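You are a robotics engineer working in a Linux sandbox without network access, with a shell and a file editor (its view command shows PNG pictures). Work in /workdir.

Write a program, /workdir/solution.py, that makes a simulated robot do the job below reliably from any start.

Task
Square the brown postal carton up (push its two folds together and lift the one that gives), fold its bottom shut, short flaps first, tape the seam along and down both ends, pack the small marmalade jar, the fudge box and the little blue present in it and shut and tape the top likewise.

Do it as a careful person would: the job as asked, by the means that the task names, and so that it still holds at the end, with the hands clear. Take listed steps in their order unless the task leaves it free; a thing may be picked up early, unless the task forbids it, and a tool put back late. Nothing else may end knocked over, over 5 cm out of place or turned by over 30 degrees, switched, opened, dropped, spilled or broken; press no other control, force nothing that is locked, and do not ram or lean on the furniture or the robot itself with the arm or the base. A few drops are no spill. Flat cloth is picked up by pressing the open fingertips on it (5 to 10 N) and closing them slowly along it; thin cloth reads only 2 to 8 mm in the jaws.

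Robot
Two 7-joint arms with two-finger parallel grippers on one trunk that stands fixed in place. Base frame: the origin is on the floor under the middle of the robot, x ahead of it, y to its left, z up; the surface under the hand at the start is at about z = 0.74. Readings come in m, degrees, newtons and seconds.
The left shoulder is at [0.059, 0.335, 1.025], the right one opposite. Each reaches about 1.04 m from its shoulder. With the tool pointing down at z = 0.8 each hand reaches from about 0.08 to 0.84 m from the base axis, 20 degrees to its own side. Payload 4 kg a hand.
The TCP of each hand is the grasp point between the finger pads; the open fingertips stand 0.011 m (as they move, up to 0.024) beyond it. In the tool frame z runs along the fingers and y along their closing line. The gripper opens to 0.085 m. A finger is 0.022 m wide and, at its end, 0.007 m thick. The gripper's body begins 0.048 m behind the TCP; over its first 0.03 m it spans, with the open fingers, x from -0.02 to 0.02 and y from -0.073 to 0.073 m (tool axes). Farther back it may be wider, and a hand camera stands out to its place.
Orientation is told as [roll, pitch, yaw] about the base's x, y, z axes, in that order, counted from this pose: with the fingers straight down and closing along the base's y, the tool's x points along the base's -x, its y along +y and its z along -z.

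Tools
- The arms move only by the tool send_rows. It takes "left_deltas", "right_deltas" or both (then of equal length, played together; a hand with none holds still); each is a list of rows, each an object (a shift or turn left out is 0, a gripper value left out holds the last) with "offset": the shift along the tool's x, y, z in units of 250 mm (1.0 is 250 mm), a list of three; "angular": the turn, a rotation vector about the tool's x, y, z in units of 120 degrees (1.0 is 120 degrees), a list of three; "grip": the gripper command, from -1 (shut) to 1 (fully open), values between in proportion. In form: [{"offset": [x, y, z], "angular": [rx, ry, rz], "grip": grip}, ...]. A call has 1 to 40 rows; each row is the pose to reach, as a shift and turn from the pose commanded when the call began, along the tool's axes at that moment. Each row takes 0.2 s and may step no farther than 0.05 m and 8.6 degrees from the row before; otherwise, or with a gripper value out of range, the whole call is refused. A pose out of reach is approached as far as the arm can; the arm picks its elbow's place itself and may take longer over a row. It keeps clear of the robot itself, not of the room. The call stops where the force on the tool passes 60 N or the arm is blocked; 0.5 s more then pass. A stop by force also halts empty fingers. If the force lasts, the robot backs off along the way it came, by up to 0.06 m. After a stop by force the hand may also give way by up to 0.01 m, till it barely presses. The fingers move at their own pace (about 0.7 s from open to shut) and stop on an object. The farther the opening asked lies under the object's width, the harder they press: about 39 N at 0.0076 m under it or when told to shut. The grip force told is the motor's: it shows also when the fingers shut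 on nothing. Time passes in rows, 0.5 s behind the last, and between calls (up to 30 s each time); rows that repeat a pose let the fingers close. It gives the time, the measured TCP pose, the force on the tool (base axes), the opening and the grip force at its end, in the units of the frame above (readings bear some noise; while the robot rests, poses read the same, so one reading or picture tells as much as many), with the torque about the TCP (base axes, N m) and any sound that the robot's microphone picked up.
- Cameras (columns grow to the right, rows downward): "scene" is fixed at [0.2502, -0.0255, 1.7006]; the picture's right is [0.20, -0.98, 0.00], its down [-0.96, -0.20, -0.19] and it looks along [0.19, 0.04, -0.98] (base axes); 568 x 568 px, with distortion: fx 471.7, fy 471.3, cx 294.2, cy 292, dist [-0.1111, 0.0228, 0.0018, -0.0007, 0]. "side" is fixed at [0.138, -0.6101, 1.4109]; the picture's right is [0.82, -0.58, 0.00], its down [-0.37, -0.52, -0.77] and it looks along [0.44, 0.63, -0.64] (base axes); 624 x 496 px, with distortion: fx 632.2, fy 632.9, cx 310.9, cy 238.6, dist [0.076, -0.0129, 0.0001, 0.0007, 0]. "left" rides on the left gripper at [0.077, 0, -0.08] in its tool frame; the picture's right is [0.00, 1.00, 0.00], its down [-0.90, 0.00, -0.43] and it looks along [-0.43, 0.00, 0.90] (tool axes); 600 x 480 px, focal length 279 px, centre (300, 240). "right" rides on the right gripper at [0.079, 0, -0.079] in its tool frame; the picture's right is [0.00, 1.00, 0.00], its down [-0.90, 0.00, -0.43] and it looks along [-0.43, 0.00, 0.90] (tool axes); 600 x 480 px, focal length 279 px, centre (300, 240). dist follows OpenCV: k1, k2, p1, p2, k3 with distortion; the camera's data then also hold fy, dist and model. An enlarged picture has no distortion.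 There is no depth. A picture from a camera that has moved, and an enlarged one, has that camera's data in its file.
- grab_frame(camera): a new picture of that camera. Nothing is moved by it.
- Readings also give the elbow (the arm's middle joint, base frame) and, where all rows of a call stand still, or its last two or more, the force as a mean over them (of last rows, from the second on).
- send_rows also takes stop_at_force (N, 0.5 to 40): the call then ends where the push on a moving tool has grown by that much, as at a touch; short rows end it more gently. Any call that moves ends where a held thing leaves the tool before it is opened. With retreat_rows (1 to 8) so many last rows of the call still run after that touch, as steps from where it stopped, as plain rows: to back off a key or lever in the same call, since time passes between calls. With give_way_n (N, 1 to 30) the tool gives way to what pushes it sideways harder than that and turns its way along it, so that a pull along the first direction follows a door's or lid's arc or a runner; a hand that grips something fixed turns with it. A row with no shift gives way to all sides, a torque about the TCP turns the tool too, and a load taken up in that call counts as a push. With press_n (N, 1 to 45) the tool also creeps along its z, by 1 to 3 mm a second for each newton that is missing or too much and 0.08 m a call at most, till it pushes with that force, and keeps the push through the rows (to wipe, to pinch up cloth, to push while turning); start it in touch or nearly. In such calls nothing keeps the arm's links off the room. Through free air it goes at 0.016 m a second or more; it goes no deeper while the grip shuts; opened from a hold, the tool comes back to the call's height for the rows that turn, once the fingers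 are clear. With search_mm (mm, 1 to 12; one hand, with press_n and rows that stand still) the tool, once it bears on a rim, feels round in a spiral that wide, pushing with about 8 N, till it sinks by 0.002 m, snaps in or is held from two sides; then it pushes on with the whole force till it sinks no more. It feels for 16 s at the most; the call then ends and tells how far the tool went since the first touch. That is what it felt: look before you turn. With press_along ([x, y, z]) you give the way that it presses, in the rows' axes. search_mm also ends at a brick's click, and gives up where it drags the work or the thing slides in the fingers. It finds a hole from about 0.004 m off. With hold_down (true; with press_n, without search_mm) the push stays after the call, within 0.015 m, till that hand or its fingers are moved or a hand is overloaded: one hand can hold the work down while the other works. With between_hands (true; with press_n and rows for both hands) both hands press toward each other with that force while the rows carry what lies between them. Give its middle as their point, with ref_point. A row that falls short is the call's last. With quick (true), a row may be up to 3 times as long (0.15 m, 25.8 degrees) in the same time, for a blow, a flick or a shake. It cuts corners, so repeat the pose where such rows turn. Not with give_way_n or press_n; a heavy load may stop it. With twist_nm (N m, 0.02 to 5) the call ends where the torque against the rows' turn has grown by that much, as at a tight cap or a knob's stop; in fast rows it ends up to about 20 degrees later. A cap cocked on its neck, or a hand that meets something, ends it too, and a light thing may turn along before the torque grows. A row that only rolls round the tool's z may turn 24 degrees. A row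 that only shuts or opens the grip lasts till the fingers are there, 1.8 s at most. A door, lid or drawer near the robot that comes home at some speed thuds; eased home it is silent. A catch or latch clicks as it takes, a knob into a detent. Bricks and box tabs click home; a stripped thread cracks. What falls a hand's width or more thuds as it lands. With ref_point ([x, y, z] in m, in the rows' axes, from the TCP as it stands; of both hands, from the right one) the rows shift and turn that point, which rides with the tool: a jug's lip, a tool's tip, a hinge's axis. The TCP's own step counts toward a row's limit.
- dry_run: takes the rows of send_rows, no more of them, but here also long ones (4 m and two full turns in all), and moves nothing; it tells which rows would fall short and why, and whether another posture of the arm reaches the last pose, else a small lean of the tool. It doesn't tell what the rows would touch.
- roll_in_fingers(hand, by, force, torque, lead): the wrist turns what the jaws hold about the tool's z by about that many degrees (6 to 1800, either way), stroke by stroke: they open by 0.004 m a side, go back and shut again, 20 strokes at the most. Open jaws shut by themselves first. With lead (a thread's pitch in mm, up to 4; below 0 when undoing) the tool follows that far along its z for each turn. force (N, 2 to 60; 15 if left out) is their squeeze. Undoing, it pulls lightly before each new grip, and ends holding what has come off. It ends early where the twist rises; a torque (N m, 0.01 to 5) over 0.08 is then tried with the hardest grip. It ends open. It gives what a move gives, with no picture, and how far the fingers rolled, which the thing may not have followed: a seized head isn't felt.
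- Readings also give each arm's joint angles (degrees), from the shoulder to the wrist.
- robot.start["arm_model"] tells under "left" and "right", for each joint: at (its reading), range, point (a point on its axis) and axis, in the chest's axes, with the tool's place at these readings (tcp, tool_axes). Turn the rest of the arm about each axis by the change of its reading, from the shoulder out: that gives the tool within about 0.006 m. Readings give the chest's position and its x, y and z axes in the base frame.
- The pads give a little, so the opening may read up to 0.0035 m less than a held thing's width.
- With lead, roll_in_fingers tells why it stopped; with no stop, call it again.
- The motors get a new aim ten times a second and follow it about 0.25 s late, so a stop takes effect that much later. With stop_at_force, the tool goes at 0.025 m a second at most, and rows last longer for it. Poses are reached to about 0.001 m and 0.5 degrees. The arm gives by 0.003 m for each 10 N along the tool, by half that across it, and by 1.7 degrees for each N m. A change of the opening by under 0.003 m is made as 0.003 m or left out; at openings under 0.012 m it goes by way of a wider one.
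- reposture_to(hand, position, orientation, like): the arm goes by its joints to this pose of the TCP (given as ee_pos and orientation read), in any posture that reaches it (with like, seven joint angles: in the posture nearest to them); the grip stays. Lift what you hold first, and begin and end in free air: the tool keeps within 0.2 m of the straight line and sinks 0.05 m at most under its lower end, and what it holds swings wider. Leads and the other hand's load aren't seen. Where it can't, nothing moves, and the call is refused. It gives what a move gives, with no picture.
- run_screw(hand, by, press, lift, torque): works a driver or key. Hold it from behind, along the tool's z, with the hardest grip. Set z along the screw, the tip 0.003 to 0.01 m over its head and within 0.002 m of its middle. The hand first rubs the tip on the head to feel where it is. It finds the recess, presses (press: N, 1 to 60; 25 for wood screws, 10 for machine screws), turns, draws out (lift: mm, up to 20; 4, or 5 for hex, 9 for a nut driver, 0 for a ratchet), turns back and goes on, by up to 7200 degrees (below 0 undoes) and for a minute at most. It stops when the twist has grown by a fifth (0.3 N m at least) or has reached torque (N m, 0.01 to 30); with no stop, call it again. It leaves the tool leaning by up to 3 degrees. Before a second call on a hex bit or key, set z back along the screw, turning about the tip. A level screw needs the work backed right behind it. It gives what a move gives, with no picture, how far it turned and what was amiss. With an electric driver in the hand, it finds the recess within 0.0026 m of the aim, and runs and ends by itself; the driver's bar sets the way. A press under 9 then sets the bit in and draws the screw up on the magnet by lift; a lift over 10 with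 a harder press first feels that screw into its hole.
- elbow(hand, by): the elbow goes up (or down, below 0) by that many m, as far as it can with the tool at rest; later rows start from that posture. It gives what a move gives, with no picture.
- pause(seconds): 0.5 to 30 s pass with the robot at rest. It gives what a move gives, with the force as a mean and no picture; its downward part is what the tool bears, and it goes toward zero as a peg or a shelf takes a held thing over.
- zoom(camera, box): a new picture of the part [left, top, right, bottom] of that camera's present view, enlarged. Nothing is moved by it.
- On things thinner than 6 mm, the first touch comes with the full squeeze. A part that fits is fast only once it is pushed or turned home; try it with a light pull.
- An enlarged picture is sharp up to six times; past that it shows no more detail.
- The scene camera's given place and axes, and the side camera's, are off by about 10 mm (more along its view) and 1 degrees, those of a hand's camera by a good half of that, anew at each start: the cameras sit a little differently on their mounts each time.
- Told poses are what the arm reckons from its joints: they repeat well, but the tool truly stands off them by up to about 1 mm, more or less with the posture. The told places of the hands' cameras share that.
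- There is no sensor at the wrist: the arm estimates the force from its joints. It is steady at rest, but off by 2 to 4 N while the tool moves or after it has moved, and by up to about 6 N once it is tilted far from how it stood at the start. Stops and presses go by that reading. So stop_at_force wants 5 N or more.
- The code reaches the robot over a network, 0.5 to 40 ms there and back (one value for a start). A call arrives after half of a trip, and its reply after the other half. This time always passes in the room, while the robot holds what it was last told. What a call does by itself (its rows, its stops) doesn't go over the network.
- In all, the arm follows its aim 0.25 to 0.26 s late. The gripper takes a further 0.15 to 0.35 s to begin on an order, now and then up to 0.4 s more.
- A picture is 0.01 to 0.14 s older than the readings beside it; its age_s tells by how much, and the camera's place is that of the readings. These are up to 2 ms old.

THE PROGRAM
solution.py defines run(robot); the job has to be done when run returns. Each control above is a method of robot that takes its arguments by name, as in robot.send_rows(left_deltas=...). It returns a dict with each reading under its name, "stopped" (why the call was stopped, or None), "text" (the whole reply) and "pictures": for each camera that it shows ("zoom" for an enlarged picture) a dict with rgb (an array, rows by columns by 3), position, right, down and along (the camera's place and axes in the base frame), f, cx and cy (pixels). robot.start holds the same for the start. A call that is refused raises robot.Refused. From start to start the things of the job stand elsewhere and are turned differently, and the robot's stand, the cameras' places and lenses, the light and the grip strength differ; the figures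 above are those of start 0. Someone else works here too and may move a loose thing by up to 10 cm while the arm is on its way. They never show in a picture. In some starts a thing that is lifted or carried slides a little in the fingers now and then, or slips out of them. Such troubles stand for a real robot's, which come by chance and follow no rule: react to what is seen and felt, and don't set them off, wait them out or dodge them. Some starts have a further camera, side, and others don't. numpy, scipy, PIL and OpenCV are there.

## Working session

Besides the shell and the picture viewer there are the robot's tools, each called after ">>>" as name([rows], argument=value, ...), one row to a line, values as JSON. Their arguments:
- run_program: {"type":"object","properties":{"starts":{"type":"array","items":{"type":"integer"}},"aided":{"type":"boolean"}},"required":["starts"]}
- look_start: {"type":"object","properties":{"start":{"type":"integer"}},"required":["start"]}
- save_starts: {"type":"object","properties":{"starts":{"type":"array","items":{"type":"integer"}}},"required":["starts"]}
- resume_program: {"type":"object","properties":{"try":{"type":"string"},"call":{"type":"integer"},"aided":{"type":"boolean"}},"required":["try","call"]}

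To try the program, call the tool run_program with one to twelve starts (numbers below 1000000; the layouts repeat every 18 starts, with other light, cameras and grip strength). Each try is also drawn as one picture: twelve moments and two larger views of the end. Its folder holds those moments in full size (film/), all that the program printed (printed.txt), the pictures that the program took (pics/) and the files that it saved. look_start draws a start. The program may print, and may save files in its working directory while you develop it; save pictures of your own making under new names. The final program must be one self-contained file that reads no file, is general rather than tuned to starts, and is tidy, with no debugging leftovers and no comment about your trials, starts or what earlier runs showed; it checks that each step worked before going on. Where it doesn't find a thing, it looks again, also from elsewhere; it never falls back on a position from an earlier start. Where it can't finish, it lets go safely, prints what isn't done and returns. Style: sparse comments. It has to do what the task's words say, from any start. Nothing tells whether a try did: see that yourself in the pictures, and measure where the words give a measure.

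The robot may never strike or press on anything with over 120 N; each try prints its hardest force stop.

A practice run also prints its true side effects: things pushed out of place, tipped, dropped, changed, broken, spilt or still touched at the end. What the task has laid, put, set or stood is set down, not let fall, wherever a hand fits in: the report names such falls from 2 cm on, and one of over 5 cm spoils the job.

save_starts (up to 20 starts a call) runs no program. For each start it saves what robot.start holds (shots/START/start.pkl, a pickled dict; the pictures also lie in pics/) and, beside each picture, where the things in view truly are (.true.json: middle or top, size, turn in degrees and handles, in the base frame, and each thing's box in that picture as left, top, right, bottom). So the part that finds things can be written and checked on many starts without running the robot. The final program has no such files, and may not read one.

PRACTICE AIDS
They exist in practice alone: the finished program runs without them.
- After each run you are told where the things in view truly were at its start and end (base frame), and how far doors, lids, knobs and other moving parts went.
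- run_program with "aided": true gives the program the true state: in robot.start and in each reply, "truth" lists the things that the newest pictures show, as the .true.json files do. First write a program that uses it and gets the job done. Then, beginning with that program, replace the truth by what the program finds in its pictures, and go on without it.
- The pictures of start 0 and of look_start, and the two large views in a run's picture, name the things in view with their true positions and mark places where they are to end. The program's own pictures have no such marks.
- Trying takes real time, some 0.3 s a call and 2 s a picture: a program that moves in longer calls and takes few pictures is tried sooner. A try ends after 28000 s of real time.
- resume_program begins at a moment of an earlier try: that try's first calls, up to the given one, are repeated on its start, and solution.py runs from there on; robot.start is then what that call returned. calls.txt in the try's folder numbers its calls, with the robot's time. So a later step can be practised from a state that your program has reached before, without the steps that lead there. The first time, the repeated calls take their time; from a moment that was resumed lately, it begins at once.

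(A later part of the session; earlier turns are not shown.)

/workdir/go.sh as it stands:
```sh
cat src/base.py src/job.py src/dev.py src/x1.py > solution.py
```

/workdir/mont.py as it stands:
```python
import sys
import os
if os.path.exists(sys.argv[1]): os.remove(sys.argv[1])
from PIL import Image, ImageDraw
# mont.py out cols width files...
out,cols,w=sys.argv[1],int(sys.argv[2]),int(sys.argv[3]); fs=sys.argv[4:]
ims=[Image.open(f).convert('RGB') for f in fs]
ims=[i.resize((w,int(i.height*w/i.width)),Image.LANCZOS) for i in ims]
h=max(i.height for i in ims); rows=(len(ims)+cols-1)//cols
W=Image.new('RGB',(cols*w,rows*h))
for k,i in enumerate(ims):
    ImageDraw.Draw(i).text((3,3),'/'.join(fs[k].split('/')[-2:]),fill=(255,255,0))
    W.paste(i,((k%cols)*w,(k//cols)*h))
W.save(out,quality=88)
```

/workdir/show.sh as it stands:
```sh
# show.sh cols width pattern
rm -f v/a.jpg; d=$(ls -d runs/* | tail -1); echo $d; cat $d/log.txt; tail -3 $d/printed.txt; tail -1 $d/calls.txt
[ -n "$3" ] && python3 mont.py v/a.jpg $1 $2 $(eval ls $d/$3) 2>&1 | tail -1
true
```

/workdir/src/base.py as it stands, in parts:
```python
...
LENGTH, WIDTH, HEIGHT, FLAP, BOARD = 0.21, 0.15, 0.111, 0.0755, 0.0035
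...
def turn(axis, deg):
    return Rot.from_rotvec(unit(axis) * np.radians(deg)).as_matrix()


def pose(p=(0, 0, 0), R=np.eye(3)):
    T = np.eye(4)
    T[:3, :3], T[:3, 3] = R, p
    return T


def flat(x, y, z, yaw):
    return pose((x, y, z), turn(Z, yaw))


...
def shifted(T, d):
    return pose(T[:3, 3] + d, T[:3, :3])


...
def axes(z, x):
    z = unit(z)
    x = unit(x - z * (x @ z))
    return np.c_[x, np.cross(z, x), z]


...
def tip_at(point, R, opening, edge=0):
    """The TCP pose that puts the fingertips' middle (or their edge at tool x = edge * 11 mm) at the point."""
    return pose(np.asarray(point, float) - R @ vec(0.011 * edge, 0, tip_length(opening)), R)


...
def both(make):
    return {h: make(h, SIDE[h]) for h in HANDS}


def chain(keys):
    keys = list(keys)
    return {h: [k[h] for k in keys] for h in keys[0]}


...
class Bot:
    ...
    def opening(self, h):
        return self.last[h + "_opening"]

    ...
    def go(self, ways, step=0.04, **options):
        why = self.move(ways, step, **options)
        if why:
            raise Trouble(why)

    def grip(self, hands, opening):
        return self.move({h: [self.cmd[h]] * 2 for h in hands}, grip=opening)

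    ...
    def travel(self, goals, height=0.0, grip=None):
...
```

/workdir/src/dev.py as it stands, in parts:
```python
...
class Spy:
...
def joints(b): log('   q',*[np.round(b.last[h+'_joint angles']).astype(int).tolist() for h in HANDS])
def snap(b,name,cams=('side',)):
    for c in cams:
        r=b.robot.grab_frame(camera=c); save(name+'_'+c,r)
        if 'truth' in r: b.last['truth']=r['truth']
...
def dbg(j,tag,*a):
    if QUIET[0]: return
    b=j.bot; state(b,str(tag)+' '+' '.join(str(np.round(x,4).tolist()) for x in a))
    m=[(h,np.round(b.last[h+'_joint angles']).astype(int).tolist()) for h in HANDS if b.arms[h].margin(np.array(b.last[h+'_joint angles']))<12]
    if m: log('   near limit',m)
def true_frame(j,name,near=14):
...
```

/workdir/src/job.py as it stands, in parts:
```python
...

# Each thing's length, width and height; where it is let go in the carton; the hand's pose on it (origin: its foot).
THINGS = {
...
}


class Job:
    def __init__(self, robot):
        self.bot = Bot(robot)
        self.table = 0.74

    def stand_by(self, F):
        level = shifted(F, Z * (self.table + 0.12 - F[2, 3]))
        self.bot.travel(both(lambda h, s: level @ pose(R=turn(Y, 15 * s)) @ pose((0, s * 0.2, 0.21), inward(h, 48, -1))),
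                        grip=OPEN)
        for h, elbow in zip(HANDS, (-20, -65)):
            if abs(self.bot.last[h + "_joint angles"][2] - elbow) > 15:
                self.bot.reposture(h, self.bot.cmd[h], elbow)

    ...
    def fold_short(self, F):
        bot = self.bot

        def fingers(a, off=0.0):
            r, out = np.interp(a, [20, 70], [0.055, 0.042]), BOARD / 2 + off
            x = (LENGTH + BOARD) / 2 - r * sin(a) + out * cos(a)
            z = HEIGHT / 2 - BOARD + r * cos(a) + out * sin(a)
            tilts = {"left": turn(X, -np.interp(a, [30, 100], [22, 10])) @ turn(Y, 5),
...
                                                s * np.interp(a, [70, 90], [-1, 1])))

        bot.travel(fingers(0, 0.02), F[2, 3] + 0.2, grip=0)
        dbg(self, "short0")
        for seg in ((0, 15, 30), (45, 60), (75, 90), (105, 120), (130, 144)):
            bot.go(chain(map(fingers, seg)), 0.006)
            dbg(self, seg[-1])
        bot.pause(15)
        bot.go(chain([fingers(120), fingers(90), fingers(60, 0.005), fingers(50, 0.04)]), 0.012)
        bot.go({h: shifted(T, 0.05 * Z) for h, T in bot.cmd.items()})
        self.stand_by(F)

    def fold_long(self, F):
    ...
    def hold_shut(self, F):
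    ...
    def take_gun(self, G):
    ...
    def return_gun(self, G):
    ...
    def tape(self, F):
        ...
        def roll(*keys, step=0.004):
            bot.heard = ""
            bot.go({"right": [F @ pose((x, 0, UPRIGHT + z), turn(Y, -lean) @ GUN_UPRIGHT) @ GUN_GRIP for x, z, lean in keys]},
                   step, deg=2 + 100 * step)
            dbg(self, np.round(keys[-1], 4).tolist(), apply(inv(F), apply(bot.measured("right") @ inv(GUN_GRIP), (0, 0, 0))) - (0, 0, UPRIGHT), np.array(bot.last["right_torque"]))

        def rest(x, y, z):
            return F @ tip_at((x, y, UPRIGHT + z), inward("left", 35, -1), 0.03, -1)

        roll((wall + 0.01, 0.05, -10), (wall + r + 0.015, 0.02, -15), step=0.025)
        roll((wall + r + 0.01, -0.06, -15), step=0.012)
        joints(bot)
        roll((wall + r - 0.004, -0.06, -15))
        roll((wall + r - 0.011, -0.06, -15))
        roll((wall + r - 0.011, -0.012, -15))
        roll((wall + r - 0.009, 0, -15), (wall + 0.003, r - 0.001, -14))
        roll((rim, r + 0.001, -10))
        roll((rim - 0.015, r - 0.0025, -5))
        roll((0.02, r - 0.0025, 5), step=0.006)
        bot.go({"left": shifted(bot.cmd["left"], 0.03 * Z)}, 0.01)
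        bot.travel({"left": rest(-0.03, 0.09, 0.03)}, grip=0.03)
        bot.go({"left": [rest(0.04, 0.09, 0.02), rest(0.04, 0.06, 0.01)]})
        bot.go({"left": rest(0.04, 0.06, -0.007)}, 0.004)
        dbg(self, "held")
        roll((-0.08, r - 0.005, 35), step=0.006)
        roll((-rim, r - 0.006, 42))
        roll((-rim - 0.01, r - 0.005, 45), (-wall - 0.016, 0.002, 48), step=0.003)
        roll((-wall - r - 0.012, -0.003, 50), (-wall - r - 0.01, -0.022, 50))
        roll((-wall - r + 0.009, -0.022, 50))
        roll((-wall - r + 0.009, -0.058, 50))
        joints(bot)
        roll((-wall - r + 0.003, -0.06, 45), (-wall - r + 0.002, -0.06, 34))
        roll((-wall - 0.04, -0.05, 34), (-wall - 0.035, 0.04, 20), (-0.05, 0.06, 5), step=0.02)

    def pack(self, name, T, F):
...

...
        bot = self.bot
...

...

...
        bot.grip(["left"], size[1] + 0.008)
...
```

View /workdir/v/a.jpg

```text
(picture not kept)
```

```bash
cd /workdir
python3 - <<'E'
s=open('src/job.py').read()
a=s.index("# Each thing's"); b=s.index("class Job")
s=s[:a]+'''# Each thing's length, width and height; where it is let go in the carton; the hand's pose on it (origin: its foot).
THINGS = {
    "jar": ((0.052, 0.052, 0.057), pose((-0.038, 0, 2 * BOARD)), pose((0, 0, 0.045), turn(Y, 2) @ axes(-Z, X))),
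    "fudge box": ((0.09, 0.048, 0.032), pose((0.048, 0.037, 2 * BOARD + 0.009), turn(X, 21)),
                  pose((-0.012, 0, 0.03), turn(Y, -24) @ axes(-Z, X))),
    "present": ((0.085, 0.052, 0.036), pose((0.05, -0.037, 2 * BOARD + 0.009), turn(X, -21)),
                pose((-0.014, 0, 0.032), turn(Y, -24) @ axes(-Z, X))),
}


'''+s[b:]
s=s.replace('''            tilts = {"left": turn(X, -np.interp(a, [30, 100], [22, 10])) @ turn(Y, 5),
                     "right": turn(Y, -np.interp(a, [100, 145], [22, 12]))}
            return both(lambda h, s: F @ tip_at((s * x, 0, z), tilts[h] @ axes(-Z, X), 0,
                                                s * np.interp(a, [70, 90], [-1, 1])))
''','''            tilts = {"left": turn(X, -np.interp(a, [30, 100], [22, 10])) @ turn(Y, 5),
                     "right": turn(X, -6) @ turn(Y, -np.interp(a, [0, 70, 100, 145], [8, 22, 22, 12]))}
            return both(lambda h, s: F @ tip_at((s * x, -0.011, z), tilts[h] @ axes(-Z, X), 0,
                                                s * np.interp(a, [70, 90], [-1, 1])))
''').replace("(130, 141))","(130, 144))")
s+='''
    def centre_jar(self, F):
        """The jar is too tall to stay under a short flap's swing."""
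        bot = self.bot
        size, place, grasp = THINGS["jar"]

        def hand(x, z):
            return {"left": shifted(F, Z * (self.table + z - F[2, 3])) @ shifted(place, x * X) @ grasp}

        bot.travel(hand(0, 0.2), grip=size[1] + 0.012)
        bot.go(hand(0, 0.07), 0.015)
        bot.go(hand(0, 0), 0.004, stop_at_force=10)
        bot.grip(["left"], size[1] - 0.005)
        bot.go(chain([hand(0, 0.003), hand(0.027, 0.003), hand(0.026, -0.002)]), 0.003)
        dbg(self, "jar", bot.opening("left"))
        bot.grip(["left"], size[1] + 0.008)
        bot.go(hand(0.02, 0.07), 0.008)
        bot.go(hand(0.02, 0.2), 0.02)
'''
open('src/job.py','w').write(s)
E
cat > src/x1.py <<'E'

def run(robot):
    j=Job(Spy(robot)); j.work=flat(0.435,-0.175,0.74,12); bot=j.bot
    F=true_frame(j,'g')
    for n,T in (('jar',flat(.466,.098,.744,-97)),('fudge box',flat(.387,.108,.744,-94)),('present',flat(.308,.118,.744,-99))):
        j.pack(n,T,F)
    j.centre_jar(F); snap(bot,'h',('left',)); j.stand_by(F)
    j.fold_short(true_frame(j,'i'))
    j.fold_long(true_frame(j,'j'))
    F=true_frame(j,'k'); G=pose((0.565,-0.561,0.769))
    j.hold_shut(F); j.take_gun(G); j.tape(F); j.return_gun(G)
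    bot.go({'left':shifted(bot.cmd['left'],0.05*Z)}); j.stand_by(j.work)
    true_frame(j,'l')
E
sed -i "s/np.round(x,4)) for x in a))/np.round(x,4).tolist()) for x in a))/" src/dev.py
sh go.sh
```

```text
(no output)
```

>>> resume_program(try="039_start11", call=116, aided=true)

```text
start 11: the program ran to its end; ended at 552 s after 115 calls; force stops 0; side effects: none; picture: runs/044_start11/film.png
truly, at the start (base frame, m): brown postal carton middle [0.4, -0.115, 0.742], turned -90.0 degrees; small marmalade jar middle [0.466, 0.098, 0.772], turned -97.0 degrees; brown postal carton inside top [0.35, -0.115, 0.818], turned -90.0 degrees; fudge box middle [0.387, 0.108, 0.76], turned -94.0 degrees; little blue present middle [0.308, 0.118, 0.762], turned -99.0 degrees; brown postal carton back top flap middle [0.494, -0.265, 0.751], turned to 0.0 degrees (shut 90.0, open 0.0); brown postal carton right top flap middle [0.49, -0.295, 0.744], turned to -0.0 degrees (shut 90.0, open 0.0); brown postal carton back wall middle [0.4, -0.265, 0.751], turned to 178.0 degrees (shut 90.0, open 0.0); brown postal carton right wall middle [0.4, -0.295, 0.744], turned to 2.0 degrees (shut 90.0, open 0.0); red present tray middle [0.387, 0.108, 0.746], turned -97.0 degrees; brown postal carton front top flap middle [0.494, -0.115, 0.742], turned to 0.0 degrees (shut 90.0, open 0.0); brown postal carton left top flap middle [0.49, -0.085, 0.748], turned to 0.0 degrees (shut 90.0, open 0.0); brown postal carton back bottom flap middle [0.306, -0.265, 0.751], turned to 0.0 degrees (shut 90.0, open 0.0); brown postal carton left wall middle [0.4, -0.085, 0.748], turned to 2.0 degrees (shut 90.0, open 0.0); brown postal carton right bottom flap middle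 [0.31, -0.295, 0.744], turned to -0.0 degrees (shut 90.0, open 0.0); carton leaflet middle [0.76, -0.17, 0.873], turned -90.0 degrees
truly, at the end (base frame, m): brown postal carton middle [0.42, -0.1, 0.797], turned 12.0 degrees; small marmalade jar middle [0.427, -0.177, 0.774], turned 12.0 degrees; fudge box middle [0.476, -0.123, 0.763], turned -173.0 degrees; little blue present middle [0.498, -0.197, 0.765], turned -177.0 degrees; brown postal carton back top flap middle [0.443, -0.213, 0.853], turned to 90.2 degrees (shut 90.0, open 0.0); brown postal carton front top flap middle [0.428, -0.138, 0.853], turned to 90.3 degrees (shut 90.0, open 0.0); brown postal carton left top flap middle [0.368, -0.19, 0.849], turned to 90.0 degrees (shut 90.0, open 0.0); brown postal carton right top flap middle [0.503, -0.161, 0.849], turned to 90.0 degrees (shut 90.0, open 0.0); brown postal carton back wall middle [0.451, -0.251, 0.797], turned to 89.8 degrees (shut 90.0, open 0.0); red tape gun middle [0.425, -0.509, 0.769], turned 0.0 degrees; red present tray middle [0.387, 0.108, 0.746], turned -97.0 degrees; brown postal carton left wall middle [0.331, -0.198, 0.797], turned to 90.2 degrees (shut 90.0, open 0.0); brown postal carton right wall middle [0.54, -0.154, 0.797], turned to 90.2 degrees (shut 90.0, open 0.0); carton leaflet middle [0.76, -0.17, 0.873], turned -90.0 degrees
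truly, parts that move: brown postal carton back top flap turns from 90 (shut) to 0 (open) degrees: 0 at the start, 0 to 90.3 on the way, 90.2 at the end; brown postal carton right top flap turns from 90 (shut) to 0 (open) degrees: -0 at the start, -0 to 139.3 on the way, 90 at the end; brown postal carton back wall turns from 90 (shut) to 0 (open) degrees: 178 at the start, 89.7 to 178 on the way, 89.8 at the end; brown postal carton right wall turns from 90 (shut) to 0 (open) degrees: 2 at the start, 2 to 90.3 on the way, 90.2 at the end; brown postal carton front top flap turns from 90 (shut) to 0 (open) degrees: 0 at the start, -0.7 to 90.3 on the way, 90.3 at the end; brown postal carton left top flap turns from 90 (shut) to 0 (open) degrees: 0 at the start, 0 to 140.8 on the way, 90 at the end; brown postal carton back bottom flap turns from 90 (shut) to 0 (open) degrees: 0 at the start, 0 to 90 on the way, 90 at the end; brown postal carton left wall turns from 90 (shut) to 0 (open) degrees: 2 at the start, 2 to 90.3 on the way, 90.2 at the end
```

```bash
cd /workdir; bash show.sh 4 400 '{h_left,j_left,k_right,l_left}.png' | sed 's/the force on the tool changed.*got//' | cut -c1-170 
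```

```text
runs/044_start11
#3 g C[0.418, -0.1, 0.797] y12.0 t90  FL[3, -1, 2] FR[1, -2, 0]
   q [-7, 19, -21, 103, -51, 60, 87] [-76, 41, -65, 90, -12, 83, 125]
   frame [0.434, -0.175, 0.797] 12.0 272.2
#6 jar 0.052 17.8 C[0.418, -0.1, 0.797] y12.0 t90  FL[-2, 0, 2] FR[0, -2, 1]
#10 None 0.0002 C[0.418, -0.1, 0.797] y12.0 t90  FL[0, 3, 4] FR[0, -2, 0]
#16 fudge box 0.0468 9.0 C[0.418, -0.1, 0.797] y12.0 t90  FL[-3, 2, 1] FR[0, -2, 0]
#20 None -0.0001 C[0.418, -0.1, 0.797] y12.0 t90  FL[-3, 4, 4] FR[0, -3, 0]
#26 present 0.052 17.5 C[0.418, -0.1, 0.797] y12.0 t90  FL[0, 2, 3] FR[0, -3, 0]
#30 None 0.0008 C[0.418, -0.1, 0.797] y12.0 t90  FL[0, 0, 7] FR[0, -3, 2]
#38 jar 0.052 C[0.418, -0.1, 0.797] y12.0 t90  FL[2, 1, 4] FR[0, -3, 2]
#47 i C[0.418, -0.1, 0.797] y12.0 t90  FL[1, -1, -1] FR[2, -1, 1]
   q [-7, 19, -21, 103, -51, 60, 86] [-76, 41, -65, 90, -12, 83, 125]
   frame [0.434, -0.1755, 0.797] 12.0 377.2
#48 short0  C[0.418, -0.1, 0.797] y12.0 t90  FL[0, 0, -1] FR[2, -1, -1]
#49 30  C[0.418, -0.1, 0.797] y12.0 t90 ltf=28 rtf=25 FL[5, 2, 6] FR[-3, -3, 3]
#50 60  C[0.418, -0.1, 0.797] y12.0 t90 ltf=57 rtf=55 FL[2, 0, 8] FR[2, -1, 4]
   near limit [('right', [-80, -30, -89, 138, -52, 31, 41])]
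#51 90  C[0.419, -0.1, 0.797] y12.0 t90 ltf=88 rtf=86 FL[6, 0, 7] FR[0, -3, 4]
   near limit [('right', [-89, -30, -100, 137, -60, 26, 48])]
#52 120  C[0.419, -0.1, 0.797] y12.0 t90 ltf=116 rtf=114 FL[1, 0, 6] FR[2, -1, 4]
   near limit [('right', [-96, -33, -105, 136, -61, 29, 50])]
#53 144  C[0.419, -0.1, 0.797] y12.0 t90 ltf=140 rtf=138 FL[-2, 0, 7] FR[4, 0, 2]
   near limit [('right', [-99, -37, -106, 134, -58, 34, 47])]
#61 j C[0.418, -0.1, 0.797] y12.0 t90 ltf=85 rtf=84 FL[1, -1, 1] FR[2, -2, 1]
   q [-8, 19, -22, 103, -50, 59, 86] [-76, 41, -65, 90, -12, 83, 125]
   frame [0.434, -0.1755, 0.797] 12.0 418.8
#63 30  C[0.419, -0.1, 0.797] y12.0 t90 btf=27 ftf=26 ltf=85 rtf=84 FL[0, 6, 6] FR[2, -8, 2]
#64 65  C[0.419, -0.1, 0.797] y12.0 t90 btf=61 ftf=60 ltf=88 rtf=88 FL[2, 1, 11] FR[1, -2, 9]
#65 90  C[0.419, -0.1, 0.797] y12.0 t90 btf=85 ftf=83 FL[1, -3, 11] FR[2, 2, 8]
#66 96  C[0.419, -0.1, 0.797] y12.0 t90  FL[1, -4, 9] FR[2, 1, 9]
#72 k C[0.419, -0.1, 0.797] y12.0 t90 btf=52 ftf=52 ltf=87 rtf=87 FL[3, -1, 2] FR[2, -2, 0]
   q [-4, 18, -17, 104, -52, 60, 88] [-77, 41, -66, 90, -11, 82, 124]
   frame [0.4345, -0.1755, 0.797] 12.0 439.1
#74 hold  C[0.419, -0.1, 0.797] y12.0 t90 btf=59 ftf=60 ltf=88 rtf=88 FL[1, 0, 6] FR[0, -2, 1]
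#76 hold  C[0.419, -0.1, 0.797] y12.0 t90  FL[-1, 1, 12] FR[0, -2, 1]
#79  gun [0.424, -0.509, 0.769] y0.0 t0 FR[1.0, -0.6, -0.5] TR[-0.04, -0.02, -0.21] op0.0220 q[-44, 38, -18, 118, 24, 28, 8] inhand [0.037, -0.018, 0.004]
#81  gun [0.419, -0.477, 0.917] y-30.0 t48 FR[-1.7, -1.0, -2.4] TR[0.11, -0.25, -0.26] op0.0220 q[-33, 48, -13, 71, 3, 107, -10] inhand [0.038, -0.018, 0.006]
#82  gun [0.466, -0.408, 1.11] y57.0 t93 FR[0.8, -3.0, -3.3] TR[-0.2, -0.18, -0.02] op0.0220 q[-88, 40, -49, 108, -57, 82, -49] inhand [0.038, -0.017, 0.007]
#83 [0.135, 0.02, -15.0] [0.1347, 0.0007, 0.0199] [-0.23, -0.37, -0.41] C[0.419, -0.1, 0.797] y12.0 t90  FL[-1, 1, 11] FR[-1, -2, -3] g[38, -17, 7]
#84 [0.13, -0.06, -15.0] [0.1301, 0.0002, -0.0601] [-0.58, -0.36, -0.54] C[0.419, -0.1, 0.797] y12.0 t90  FL[-1, 1, 11] FR[-2, -3, -1] g[38, -17, 7]
   q [89, 44, 38, 89, -13, 36, -36] [-24, 80, -41, 53, -43, 89, -76]
#85 [0.116, -0.06, -15.0] [0.1191, -0.0001, -0.0608] [-0.23, -0.67, -0.49] C[0.419, -0.1, 0.797] y12.0 t90  FL[-1, 1, 12] FR[1, -4, -2] g[38, -17, 7]
   #86  !heard:rip
#86 [0.109, -0.06, -15.0] [0.1142, 0.0005, -0.0617] [-0.08, -1.01, -0.3] C[0.419, -0.1, 0.797] y12.0 t90  FL[-1, 1, 12] FR[4, -3, -2] g[38, -18, 6]
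   #87  !heard:snap, rip
#87 [0.109, -0.012, -15.0] [0.1127, 0.0001, -0.0136] [-0.39, -0.81, -0.47] C[0.419, -0.1, 0.797] y12.0 t90  FL[-1, 1, 12] FR[2, -3, -2] g[38, -19, 7]
   #88  !heard:rip
#88 [0.1115, 0.0105, -14.0] [0.1112, 0.0001, 0.0105] [-0.53, -0.37, -0.72] C[0.419, -0.1, 0.797] y12.0 t90  FL[-1, 1, 11] FR[-2, -2, -1] g[39, -18, 7]
   #89  !heard:rip
#89 [0.1015, 0.0125, -10.0] [0.1052, 0.0001, 0.0145] [-0.36, -0.77, -0.47] C[0.419, -0.1, 0.797] y12.0 t90  FL[-1, 1, 11] FR[2, -2, 3] g[39, -18, 7]
   #90  !heard:rip
#90 [0.0865, 0.009, -5.0] [0.084, 0.0015, 0.014] [-0.61, 0.09, -0.48] C[0.419, -0.1, 0.797] y12.0 t90  FL[0, 1, 11] FR[-1, -3, 8] g[39, -17, 5]
   #91  !heard:rip, rip
#91 [0.02, 0.009, 5.0] [0.0203, 0.0025, 0.0136] [-0.09, -0.24, -0.54] C[0.419, -0.1, 0.797] y12.0 t90  FL[-1, 1, 11] FR[0, -4, 7] g[38, -17, 4]
#95 held  C[0.419, -0.1, 0.797] y12.0 t90  FL[-1, 3, 12] FR[0, -3, 8] g[38, -17, 4]
   #96  !heard:rip, rip, rip, rip, rip
#96 [-0.08, 0.0065, 35.0] [-0.0791, 0.0003, 0.0079] [-0.2, -0.7, -0.41] C[0.419, -0.1, 0.797] y12.0 t90  FL[-1, 3, 12] FR[-1, -4, 4] g[35, -19, 4]
   #97  !heard:rip
#97 [-0.1015, 0.0055, 42.0] [-0.1003, 0.0008, 0.0074] [-0.15, -0.71, -0.53] C[0.419, -0.1, 0.797] y12.0 t90  FL[-1, 3, 12] FR[-2, -2, 3] g[36, -19, 4]
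#98 [-0.1245, 0.002, 48.0] [-0.1247, 0.0007, 0.0023] [-0.33, -0.07, -0.57] C[0.419, -0.1, 0.797] y12.0 t90  FL[-1, 3, 12] FR[-2, -3, -2] g[37, -17, 4]
   near limit [('right', [-81, 65, -55, 135, -20, 64, 5])]
#99 [-0.13, -0.022, 50.0] [-0.1301, -0.0002, -0.0226] [-0.5, -0.12, -0.66] C[0.419, -0.1, 0.797] y12.0 t90  FL[-1, 3, 12] FR[-2, -3, -2] g[36, -17, 4]
   near limit [('right', [-81, 70, -51, 135, -15, 62, 9])]
   #100  !heard:rip
#100 [-0.111, -0.022, 50.0] [-0.1153, 0.0011, -0.0228] [-0.51, 0.42, -0.43] C[0.419, -0.1, 0.797] y12.0 t90  FL[0, 3, 12] FR[-6, -4, -1] g[37, -15, 3]
   near limit [('right', [-79, 70, -52, 133, -17, 62, 8])]
   #101  !heard:rip, snap, rip
#101 [-0.111, -0.058, 50.0] [-0.1152, 0.0008, -0.0592] [-0.61, 0.28, -0.46] C[0.419, -0.1, 0.797] y12.0 t90  FL[0, 3, 12] FR[-6, -4, 1] g[37, -16, 3]
   q [16, 39, -30, 104, -19, 15, 60] [-77, 75, -48, 132, -13, 59, 9]
   #102  !heard:snap
#102 [-0.118, -0.06, 34.0] [-0.123, 0.0025, -0.0586] [-0.27, 0.35, -0.55] C[0.42, -0.1, 0.797] y12.0 t90  FL[0, 2, 11] FR[-9, -6, 1] g[37, -16, 3]
#103 [-0.05, 0.06, 5.0] [-0.0493, 0.0006, 0.0602] [-0.31, -0.29, -0.61] C[0.42, -0.1, 0.797] y12.0 t90  FL[0, 2, 11] FR[-2, -2, -3] g[37, -17, 5]
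#105  gun [0.42, -0.477, 0.919] y-30.0 t46 FR[-2.0, -1.8, -1.1] TR[0.21, -0.34, -0.37] op0.0220 q[-22, 46, 10, 72, -7, 107, 2] inhand [0.037, -0.018, 0.004]
#106  gun [0.425, -0.509, 0.77] y0.0 t1 FR[1.1, 0.3, -2.8] TR[0.07, 0.19, 0.06] op0.0220 q[-32, 36, 0, 118, 0, 26, 31] inhand [0.038, -0.018, 0.004]
#115 l C[0.42, -0.1, 0.797] y12.0 t90  FL[1, -3, 1] FR[1, -2, 1]
   q [-7, 19, -21, 103, -50, 60, 86] [-76, 41, -65, 90, -12, 83, 125]
   frame [0.4355, -0.1755, 0.797] 12.0 552.2
231 552.3 s grab_frame
```

View /workdir/v/a.jpg

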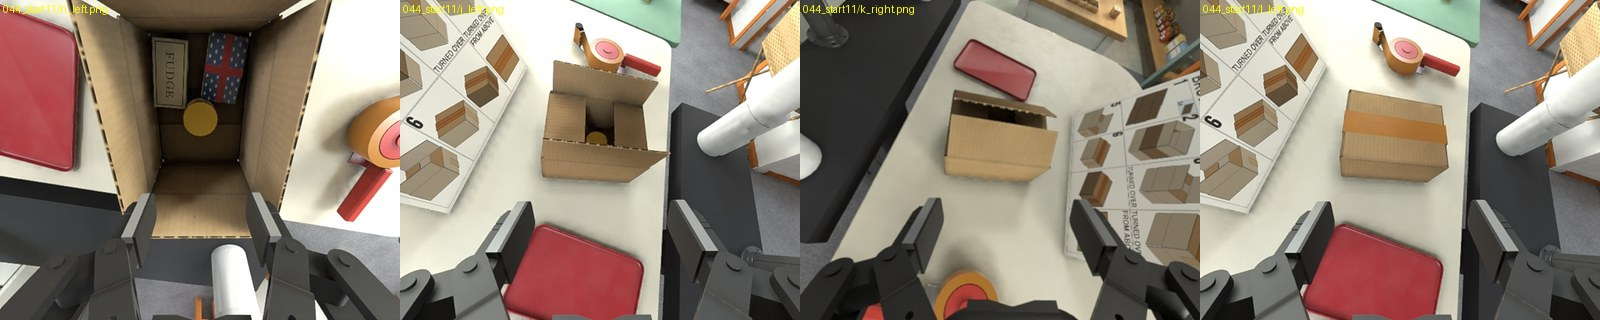

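```bash
cd /workdir
cat > src/x1.py <<'E'

def run(robot):
    j=Job(Spy(robot)); j.work=F=flat(0.435,-0.175,0.74,12); bot=j.bot
    bot.travel({'left':F@pose((0.17,0.03,0.17),turn(X,-25)@turn(Y,10)@axes(-Z,X))},1.05); snap(bot,'far',('left',))
    bot.travel({'left':F@pose((-0.16,0.02,0.15),turn(X,-10)@turn(Y,-20)@axes(-Z,-X))},1.0); snap(bot,'near',('left',))
E
sh go.sh
```

```text
(no output)
```

>>> resume_program(try="044_start11", call=231, aided=true)

```text
start 11: the program ran to its end; ended at 564 s after 5 calls; force stops 0; side effects: none; picture: runs/045_start11/film.png
truly, at the start (base frame, m): brown postal carton middle [0.4, -0.115, 0.742], turned -90.0 degrees; small marmalade jar middle [0.466, 0.098, 0.772], turned -97.0 degrees; brown postal carton inside top [0.35, -0.115, 0.818], turned -90.0 degrees; fudge box middle [0.387, 0.108, 0.76], turned -94.0 degrees; little blue present middle [0.308, 0.118, 0.762], turned -99.0 degrees; brown postal carton back top flap middle [0.494, -0.265, 0.751], turned to 0.0 degrees (shut 90.0, open 0.0); brown postal carton right top flap middle [0.49, -0.295, 0.744], turned to -0.0 degrees (shut 90.0, open 0.0); brown postal carton back wall middle [0.4, -0.265, 0.751], turned to 178.0 degrees (shut 90.0, open 0.0); brown postal carton right wall middle [0.4, -0.295, 0.744], turned to 2.0 degrees (shut 90.0, open 0.0); red present tray middle [0.387, 0.108, 0.746], turned -97.0 degrees; brown postal carton front top flap middle [0.494, -0.115, 0.742], turned to 0.0 degrees (shut 90.0, open 0.0); brown postal carton left top flap middle [0.49, -0.085, 0.748], turned to 0.0 degrees (shut 90.0, open 0.0); brown postal carton back bottom flap middle [0.306, -0.265, 0.751], turned to 0.0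 degrees (shut 90.0, open 0.0); brown postal carton left wall middle [0.4, -0.085, 0.748], turned to 2.0 degrees (shut 90.0, open 0.0); brown postal carton right bottom flap middle [0.31, -0.295, 0.744], turned to -0.0 degrees (shut 90.0, open 0.0); carton leaflet middle [0.76, -0.17, 0.873], turned -90.0 degrees
truly, at the end (base frame, m): brown postal carton middle [0.42, -0.1, 0.797], turned 12.0 degrees; small marmalade jar middle [0.427, -0.177, 0.774], turned 12.0 degrees; fudge box middle [0.476, -0.123, 0.763], turned -173.0 degrees; little blue present middle [0.498, -0.197, 0.765], turned -177.0 degrees; brown postal carton left top flap middle [0.368, -0.19, 0.849], turned to 90.0 degrees (shut 90.0, open 0.0); brown postal carton left wall middle [0.331, -0.198, 0.797], turned to 90.2 degrees (shut 90.0, open 0.0); brown postal carton front top flap middle [0.428, -0.138, 0.853], turned to 90.3 degrees (shut 90.0, open 0.0); brown postal carton back top flap middle [0.443, -0.213, 0.853], turned to 90.2 degrees (shut 90.0, open 0.0); brown postal carton back wall middle [0.451, -0.251, 0.797], turned to 89.8 degrees (shut 90.0, open 0.0); brown postal carton right top flap middle [0.503, -0.161, 0.849], turned to 90.0 degrees (shut 90.0, open 0.0); brown postal carton right wall middle [0.54, -0.154, 0.797], turned to 90.2 degrees (shut 90.0, open 0.0); red tape gun middle [0.425, -0.509, 0.769], turned 0.0 degrees; red present tray middle [0.387, 0.108, 0.746], turned -97.0 degrees
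truly, parts that move: brown postal carton back top flap turns from 90 (shut) to 0 (open) degrees: 0 at the start, 0 to 90.3 on the way, 90.2 at the end; brown postal carton right top flap turns from 90 (shut) to 0 (open) degrees: -0 at the start, -0 to 139.3 on the way, 90 at the end; brown postal carton back wall turns from 90 (shut) to 0 (open) degrees: 178 at the start, 89.7 to 178 on the way, 89.8 at the end; brown postal carton right wall turns from 90 (shut) to 0 (open) degrees: 2 at the start, 2 to 90.3 on the way, 90.2 at the end; brown postal carton front top flap turns from 90 (shut) to 0 (open) degrees: 0 at the start, -0.7 to 90.3 on the way, 90.3 at the end; brown postal carton left top flap turns from 90 (shut) to 0 (open) degrees: 0 at the start, 0 to 140.8 on the way, 90 at the end; brown postal carton back bottom flap turns from 90 (shut) to 0 (open) degrees: 0 at the start, 0 to 90 on the way, 90 at the end; brown postal carton left wall turns from 90 (shut) to 0 (open) degrees: 2 at the start, 2 to 90.3 on the way, 90.2 at the end
```

```bash
cd /workdir; bash show.sh 2 600 '{far,near}_left.png' | cut -c1-170 
```

```text
runs/045_start11
236 564.0 s grab_frame
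```

View /workdir/v/a.jpg

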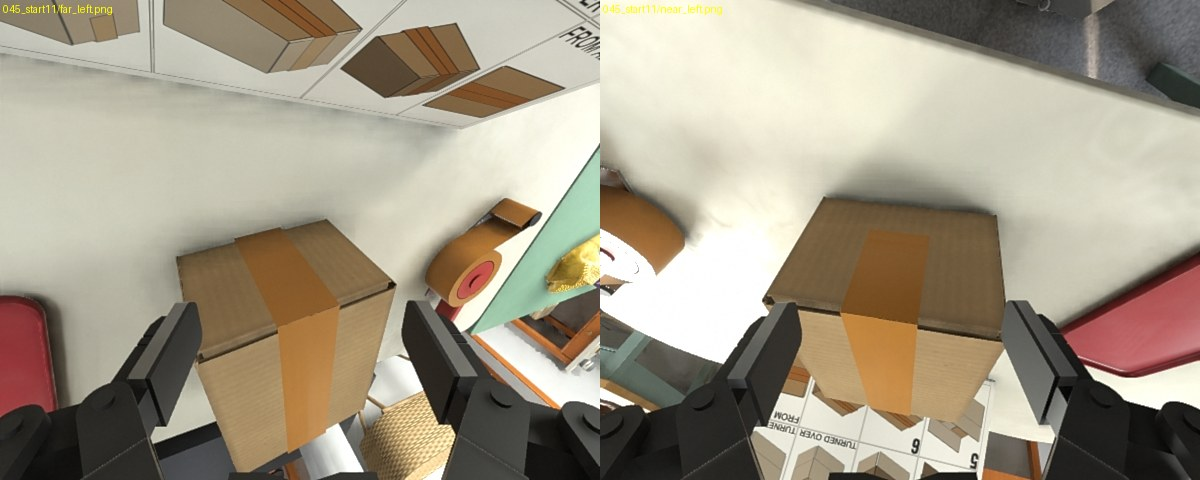

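```bash
cd /workdir; python3 - <<'E'
s=open('src/job.py').read()
a=s.index("        roll((wall + 0.01, 0.05, -10)"); b=s.index("        roll((rim - 0.015")
s=s[:a]+'''        roll((wall + 0.01, 0.05, -10), (wall + r + 0.015, 0.02, -16), step=0.025)
        roll((wall + r + 0.01, -0.05, -16), step=0.012)
        roll((wall + r - 0.011, -0.049, -16))
        roll((wall + r - 0.011, -0.04, -16))
        roll((wall + r - 0.011, -0.03, -16))
        roll((wall + r - 0.011, -0.012, -16))
        roll((wall + r - 0.009, 0, -15), (wall + 0.004, r + 0.001, -14))
        roll((rim, r + 0.003, -10))
'''+s[b:]
a=s.index("        roll((-rim - 0.01, r - 0.005, 45)"); b=s.index("        roll((-wall - 0.04")
s=s[:a]+'''        roll((-rim - 0.01, r - 0.005, 46), (-wall - 0.016, 0.002, 51), step=0.003)
        roll((-wall - r - 0.012, -0.003, 54), (-wall - r - 0.01, -0.02, 55))
        roll((-wall - r + 0.009, -0.02, 56))
        roll((-wall - r + 0.009, -0.035, 56))
        roll((-wall - r + 0.009, -0.05, 56))
        joints(bot)
        roll((-wall - r + 0.003, -0.052, 48))
        roll((-wall - r + 0.003, -0.052, 44))
        roll((-wall - r + 0.002, -0.052, 40))
        roll((-wall - r + 0.002, -0.052, 34))
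'''+s[b:]
open('src/job.py','w').write(s)
E
cat > src/x1.py <<'E'

def run(robot):
    j=Job(Spy(robot)); j.work=F=flat(0.435,-0.175,0.74,12); bot=j.bot
    snap(bot,'p',('right',)); j.tape(flat(.4345,-.1755,.797,12))
E
sh go.sh
```

```text
(no output)
```

>>> resume_program(try="044_start11", call=198, aided=true)

```text
start 11: the program ran to its end; ended at 527 s after 27 calls; force stops 0; side effects: parcel front top is still touched; parcel gun is still touched; picture: runs/046_start11/film.png
truly, at the start (base frame, m): brown postal carton middle [0.4, -0.115, 0.742], turned -90.0 degrees; small marmalade jar middle [0.466, 0.098, 0.772], turned -97.0 degrees; brown postal carton inside top [0.35, -0.115, 0.818], turned -90.0 degrees; fudge box middle [0.387, 0.108, 0.76], turned -94.0 degrees; little blue present middle [0.308, 0.118, 0.762], turned -99.0 degrees; brown postal carton back top flap middle [0.494, -0.265, 0.751], turned to 0.0 degrees (shut 90.0, open 0.0); brown postal carton right top flap middle [0.49, -0.295, 0.744], turned to -0.0 degrees (shut 90.0, open 0.0); brown postal carton back wall middle [0.4, -0.265, 0.751], turned to 178.0 degrees (shut 90.0, open 0.0); brown postal carton right wall middle [0.4, -0.295, 0.744], turned to 2.0 degrees (shut 90.0, open 0.0); red present tray middle [0.387, 0.108, 0.746], turned -97.0 degrees; brown postal carton front top flap middle [0.494, -0.115, 0.742], turned to 0.0 degrees (shut 90.0, open 0.0); brown postal carton left top flap middle [0.49, -0.085, 0.748], turned to 0.0 degrees (shut 90.0, open 0.0); brown postal carton back bottom flap middle [0.306, -0.265, 0.751], turned to 0.0 degrees (shut 90.0, open 0.0); brown postal carton left wall middle [0.4, -0.085, 0.748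], turned to 2.0 degrees (shut 90.0, open 0.0); brown postal carton right bottom flap middle [0.31, -0.295, 0.744], turned to -0.0 degrees (shut 90.0, open 0.0); carton leaflet middle [0.76, -0.17, 0.873], turned -90.0 degrees
truly, at the end (base frame, m): brown postal carton middle [0.419, -0.1, 0.797], turned 12.0 degrees; small marmalade jar middle [0.425, -0.177, 0.774], turned 12.0 degrees; fudge box middle [0.475, -0.123, 0.763], turned -173.0 degrees; little blue present middle [0.497, -0.197, 0.765], turned -177.0 degrees; brown postal carton front top flap middle [0.427, -0.138, 0.853], turned to 90.3 degrees (shut 90.0, open 0.0); red tape gun middle [0.423, -0.177, 1.06], turned 12.0 degrees; brown postal carton right top flap middle [0.501, -0.161, 0.849], turned to 90.0 degrees (shut 90.0, open 0.0); brown postal carton back top flap middle [0.442, -0.213, 0.853], turned to 90.3 degrees (shut 90.0, open 0.0); brown postal carton right wall middle [0.539, -0.154, 0.797], turned to 90.2 degrees (shut 90.0, open 0.0); brown postal carton left top flap middle [0.367, -0.19, 0.849], turned to 90.0 degrees (shut 90.0, open 0.0); brown postal carton right bottom flap middle [0.501, -0.161, 0.745], turned to 89.7 degrees (shut 90.0, open 0.0); brown postal carton back wall middle [0.45, -0.251, 0.797], turned to 89.8 degrees (shut 90.0, open 0.0); brown postal carton back bottom flap middle [0.442, -0.214, 0.742], turned to 90.0 degrees (shut 90.0, open 0.0); brown postal carton left wall middle [0.33, -0.198, 0.797], turned to 90.2 degrees (shut 90.0, open 0.0); brown postal carton left bottom flap middle [0.367, -0.19, 0.745], turned to 89.7 degrees (shut 90.0, open 0.0); red present tray middle [0.387, 0.108, 0.746], turned -97.0 degrees
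truly, parts that move: brown postal carton back top flap turns from 90 (shut) to 0 (open) degrees: 0 at the start, 0 to 90.3 on the way, 90.3 at the end; brown postal carton right top flap turns from 90 (shut) to 0 (open) degrees: -0 at the start, -0 to 139.3 on the way, 90 at the end; brown postal carton back wall turns from 90 (shut) to 0 (open) degrees: 178 at the start, 89.7 to 178 on the way, 89.8 at the end; brown postal carton right wall turns from 90 (shut) to 0 (open) degrees: 2 at the start, 2 to 90.3 on the way, 90.2 at the end; brown postal carton front top flap turns from 90 (shut) to 0 (open) degrees: 0 at the start, -0.7 to 90.3 on the way, 90.3 at the end; brown postal carton left top flap turns from 90 (shut) to 0 (open) degrees: 0 at the start, 0 to 140.8 on the way, 90 at the end; brown postal carton back bottom flap turns from 90 (shut) to 0 (open) degrees: 0 at the start, 0 to 90 on the way, 90 at the end; brown postal carton left wall turns from 90 (shut) to 0 (open) degrees: 2 at the start, 2 to 90.3 on the way, 90.2 at the end
```

```bash
cd /workdir; bash show.sh | sed 's/C\[.*t90//' | cut -c1-170 
```

```text
runs/046_start11
#2 [0.135, 0.02, -16.0] [0.1359, 0.0011, 0.0197] [-0.16, -0.4, -0.52]   FL[-1, 1, 11] FR[-1, -4, -2] g[38, -18, 6]
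#3 [0.13, -0.05, -16.0] [0.1305, -0.0003, -0.0503] [-0.59, -0.37, -0.56]   FL[-1, 1, 11] FR[-2, -2, -1] g[38, -17, 7]
   #4  !heard:rip
#4 [0.109, -0.049, -16.0] [0.1145, -0.0001, -0.0504] [-0.25, -1.08, -0.65]   FL[-1, 1, 12] FR[2, -2, -1] g[38, -19, 6]
#5 [0.109, -0.04, -16.0] [0.1136, -0.0005, -0.0412] [-0.17, -0.93, -0.49]   FL[-1, 1, 12] FR[2, -1, -3] g[38, -18, 7]
   #6  !heard:rip
#6 [0.109, -0.03, -16.0] [0.1137, -0.0003, -0.031] [-0.42, -0.83, -0.56]   FL[-1, 1, 12] FR[1, -3, -2] g[38, -18, 7]
#7 [0.109, -0.012, -16.0] [0.1135, -0.0007, -0.0138] [-0.3, -0.86, -0.62]   FL[-1, 1, 12] FR[2, -3, -3] g[38, -19, 7]
   #8  !heard:rip
#8 [0.1125, 0.0125, -14.0] [0.1124, 0.0002, 0.0128] [-0.54, -0.48, -0.74]   FL[-1, 1, 12] FR[-2, -4, -1] g[39, -18, 7]
#9 [0.1015, 0.0145, -10.0] [0.1006, 0.0003, 0.0158] [-0.23, -0.21, -0.45]   FL[0, 1, 11] FR[-1, -3, 0] g[39, -18, 7]
   #10  !heard:rip, rip
#10 [0.0865, 0.009, -5.0] [0.0841, 0.0016, 0.0141] [-0.48, 0.03, -0.52]   FL[0, 1, 11] FR[-1, -2, 8] g[38, -17, 5]
   #11  !heard:rip, rip
#11 [0.02, 0.009, 5.0] [0.0201, 0.0021, 0.0134] [-0.45, -0.31, -0.43]   FL[0, 1, 10] FR[0, -4, 10] g[38, -17, 4]
#15 held    FL[-2, 5, 20] FR[0, -3, 8] g[37, -17, 4]
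   #16  !heard:rip, rip, rip, rip
#16 [-0.08, 0.0065, 35.0] [-0.0789, 0.0011, 0.0096] [-0.19, -0.62, -0.42]   FL[-2, 5, 20] FR[0, -2, 3] g[36, -18, 4]
   #17  !heard:rip
#17 [-0.1015, 0.0055, 42.0] [-0.0996, 0.0008, 0.0085] [0.02, -0.9, -0.56]   FL[-2, 5, 20] FR[-1, -2, 4] g[35, -18, 4]
#18 [-0.1245, 0.002, 51.0] [-0.1253, -0.0004, 0.0026] [-0.35, -0.07, -0.44]   FL[-2, 5, 21] FR[-1, -4, -2] g[36, -17, 4]
   near limit [('right', [-83, 67, -55, 136, -18, 63, 8])]
#19 [-0.13, -0.02, 55.0] [-0.1299, -0.0001, -0.0191] [-0.28, -0.1, -0.42]   FL[-2, 5, 20] FR[-1, -3, -3] g[35, -17, 4]
   near limit [('right', [-84, 72, -51, 136, -12, 61, 12])]
   #20  !heard:rip
#20 [-0.111, -0.02, 56.0] [-0.1162, 0.0036, -0.0201] [-0.59, 0.38, -0.54]   FL[-2, 6, 21] FR[-7, -5, 0] g[36, -15, 4]
   near limit [('right', [-81, 72, -52, 135, -13, 60, 12])]
   #21  !heard:rip
#21 [-0.111, -0.035, 56.0] [-0.1151, 0.0035, -0.0353] [-0.5, 0.49, -0.42]   FL[-2, 5, 20] FR[-8, -4, 0] g[36, -16, 4]
   near limit [('right', [-80, 74, -50, 134, -12, 59, 13])]
#22 [-0.111, -0.05, 56.0] [-0.1155, 0.0029, -0.0496] [-0.47, 0.29, -0.45]   FL[-2, 5, 20] FR[-7, -4, 0] g[36, -16, 4]
   near limit [('right', [-80, 76, -48, 133, -10, 58, 14])]
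   q [15, 39, -30, 103, -18, 15, 59] [-80, 76, -48, 133, -10, 58, 14]
#23 [-0.117, -0.052, 48.0] [-0.1164, 0.0009, -0.0516] [-0.32, -0.04, -0.67]   FL[-2, 5, 20] FR[-4, -2, -2] g[36, -16, 4]
#24 [-0.117, -0.052, 44.0] [-0.118, 0.0007, -0.0519] [-0.49, 0.13, -0.74]   FL[-2, 5, 20] FR[-4, -3, -2] g[36, -16, 4]
   #25  !heard:snap
#25 [-0.118, -0.052, 40.0] [-0.1191, 0.0006, -0.0514] [-0.14, 0.04, -0.55]   FL[-2, 5, 20] FR[-3, -3, -4] g[36, -16, 3]
#26 [-0.118, -0.052, 34.0] [-0.1208, 0.0017, -0.0512] [-0.39, 0.29, -0.41]   FL[-2, 5, 20] FR[-5, -4, -2] g[36, -16, 4]
#27 [-0.05, 0.06, 5.0] [-0.0494, -0.0001, 0.0603] [-0.45, -0.28, -0.52]   FL[-2, 7, 21] FR[-2, -3, -2] g[37, -17, 5]
225 527.4 s send_rows
```

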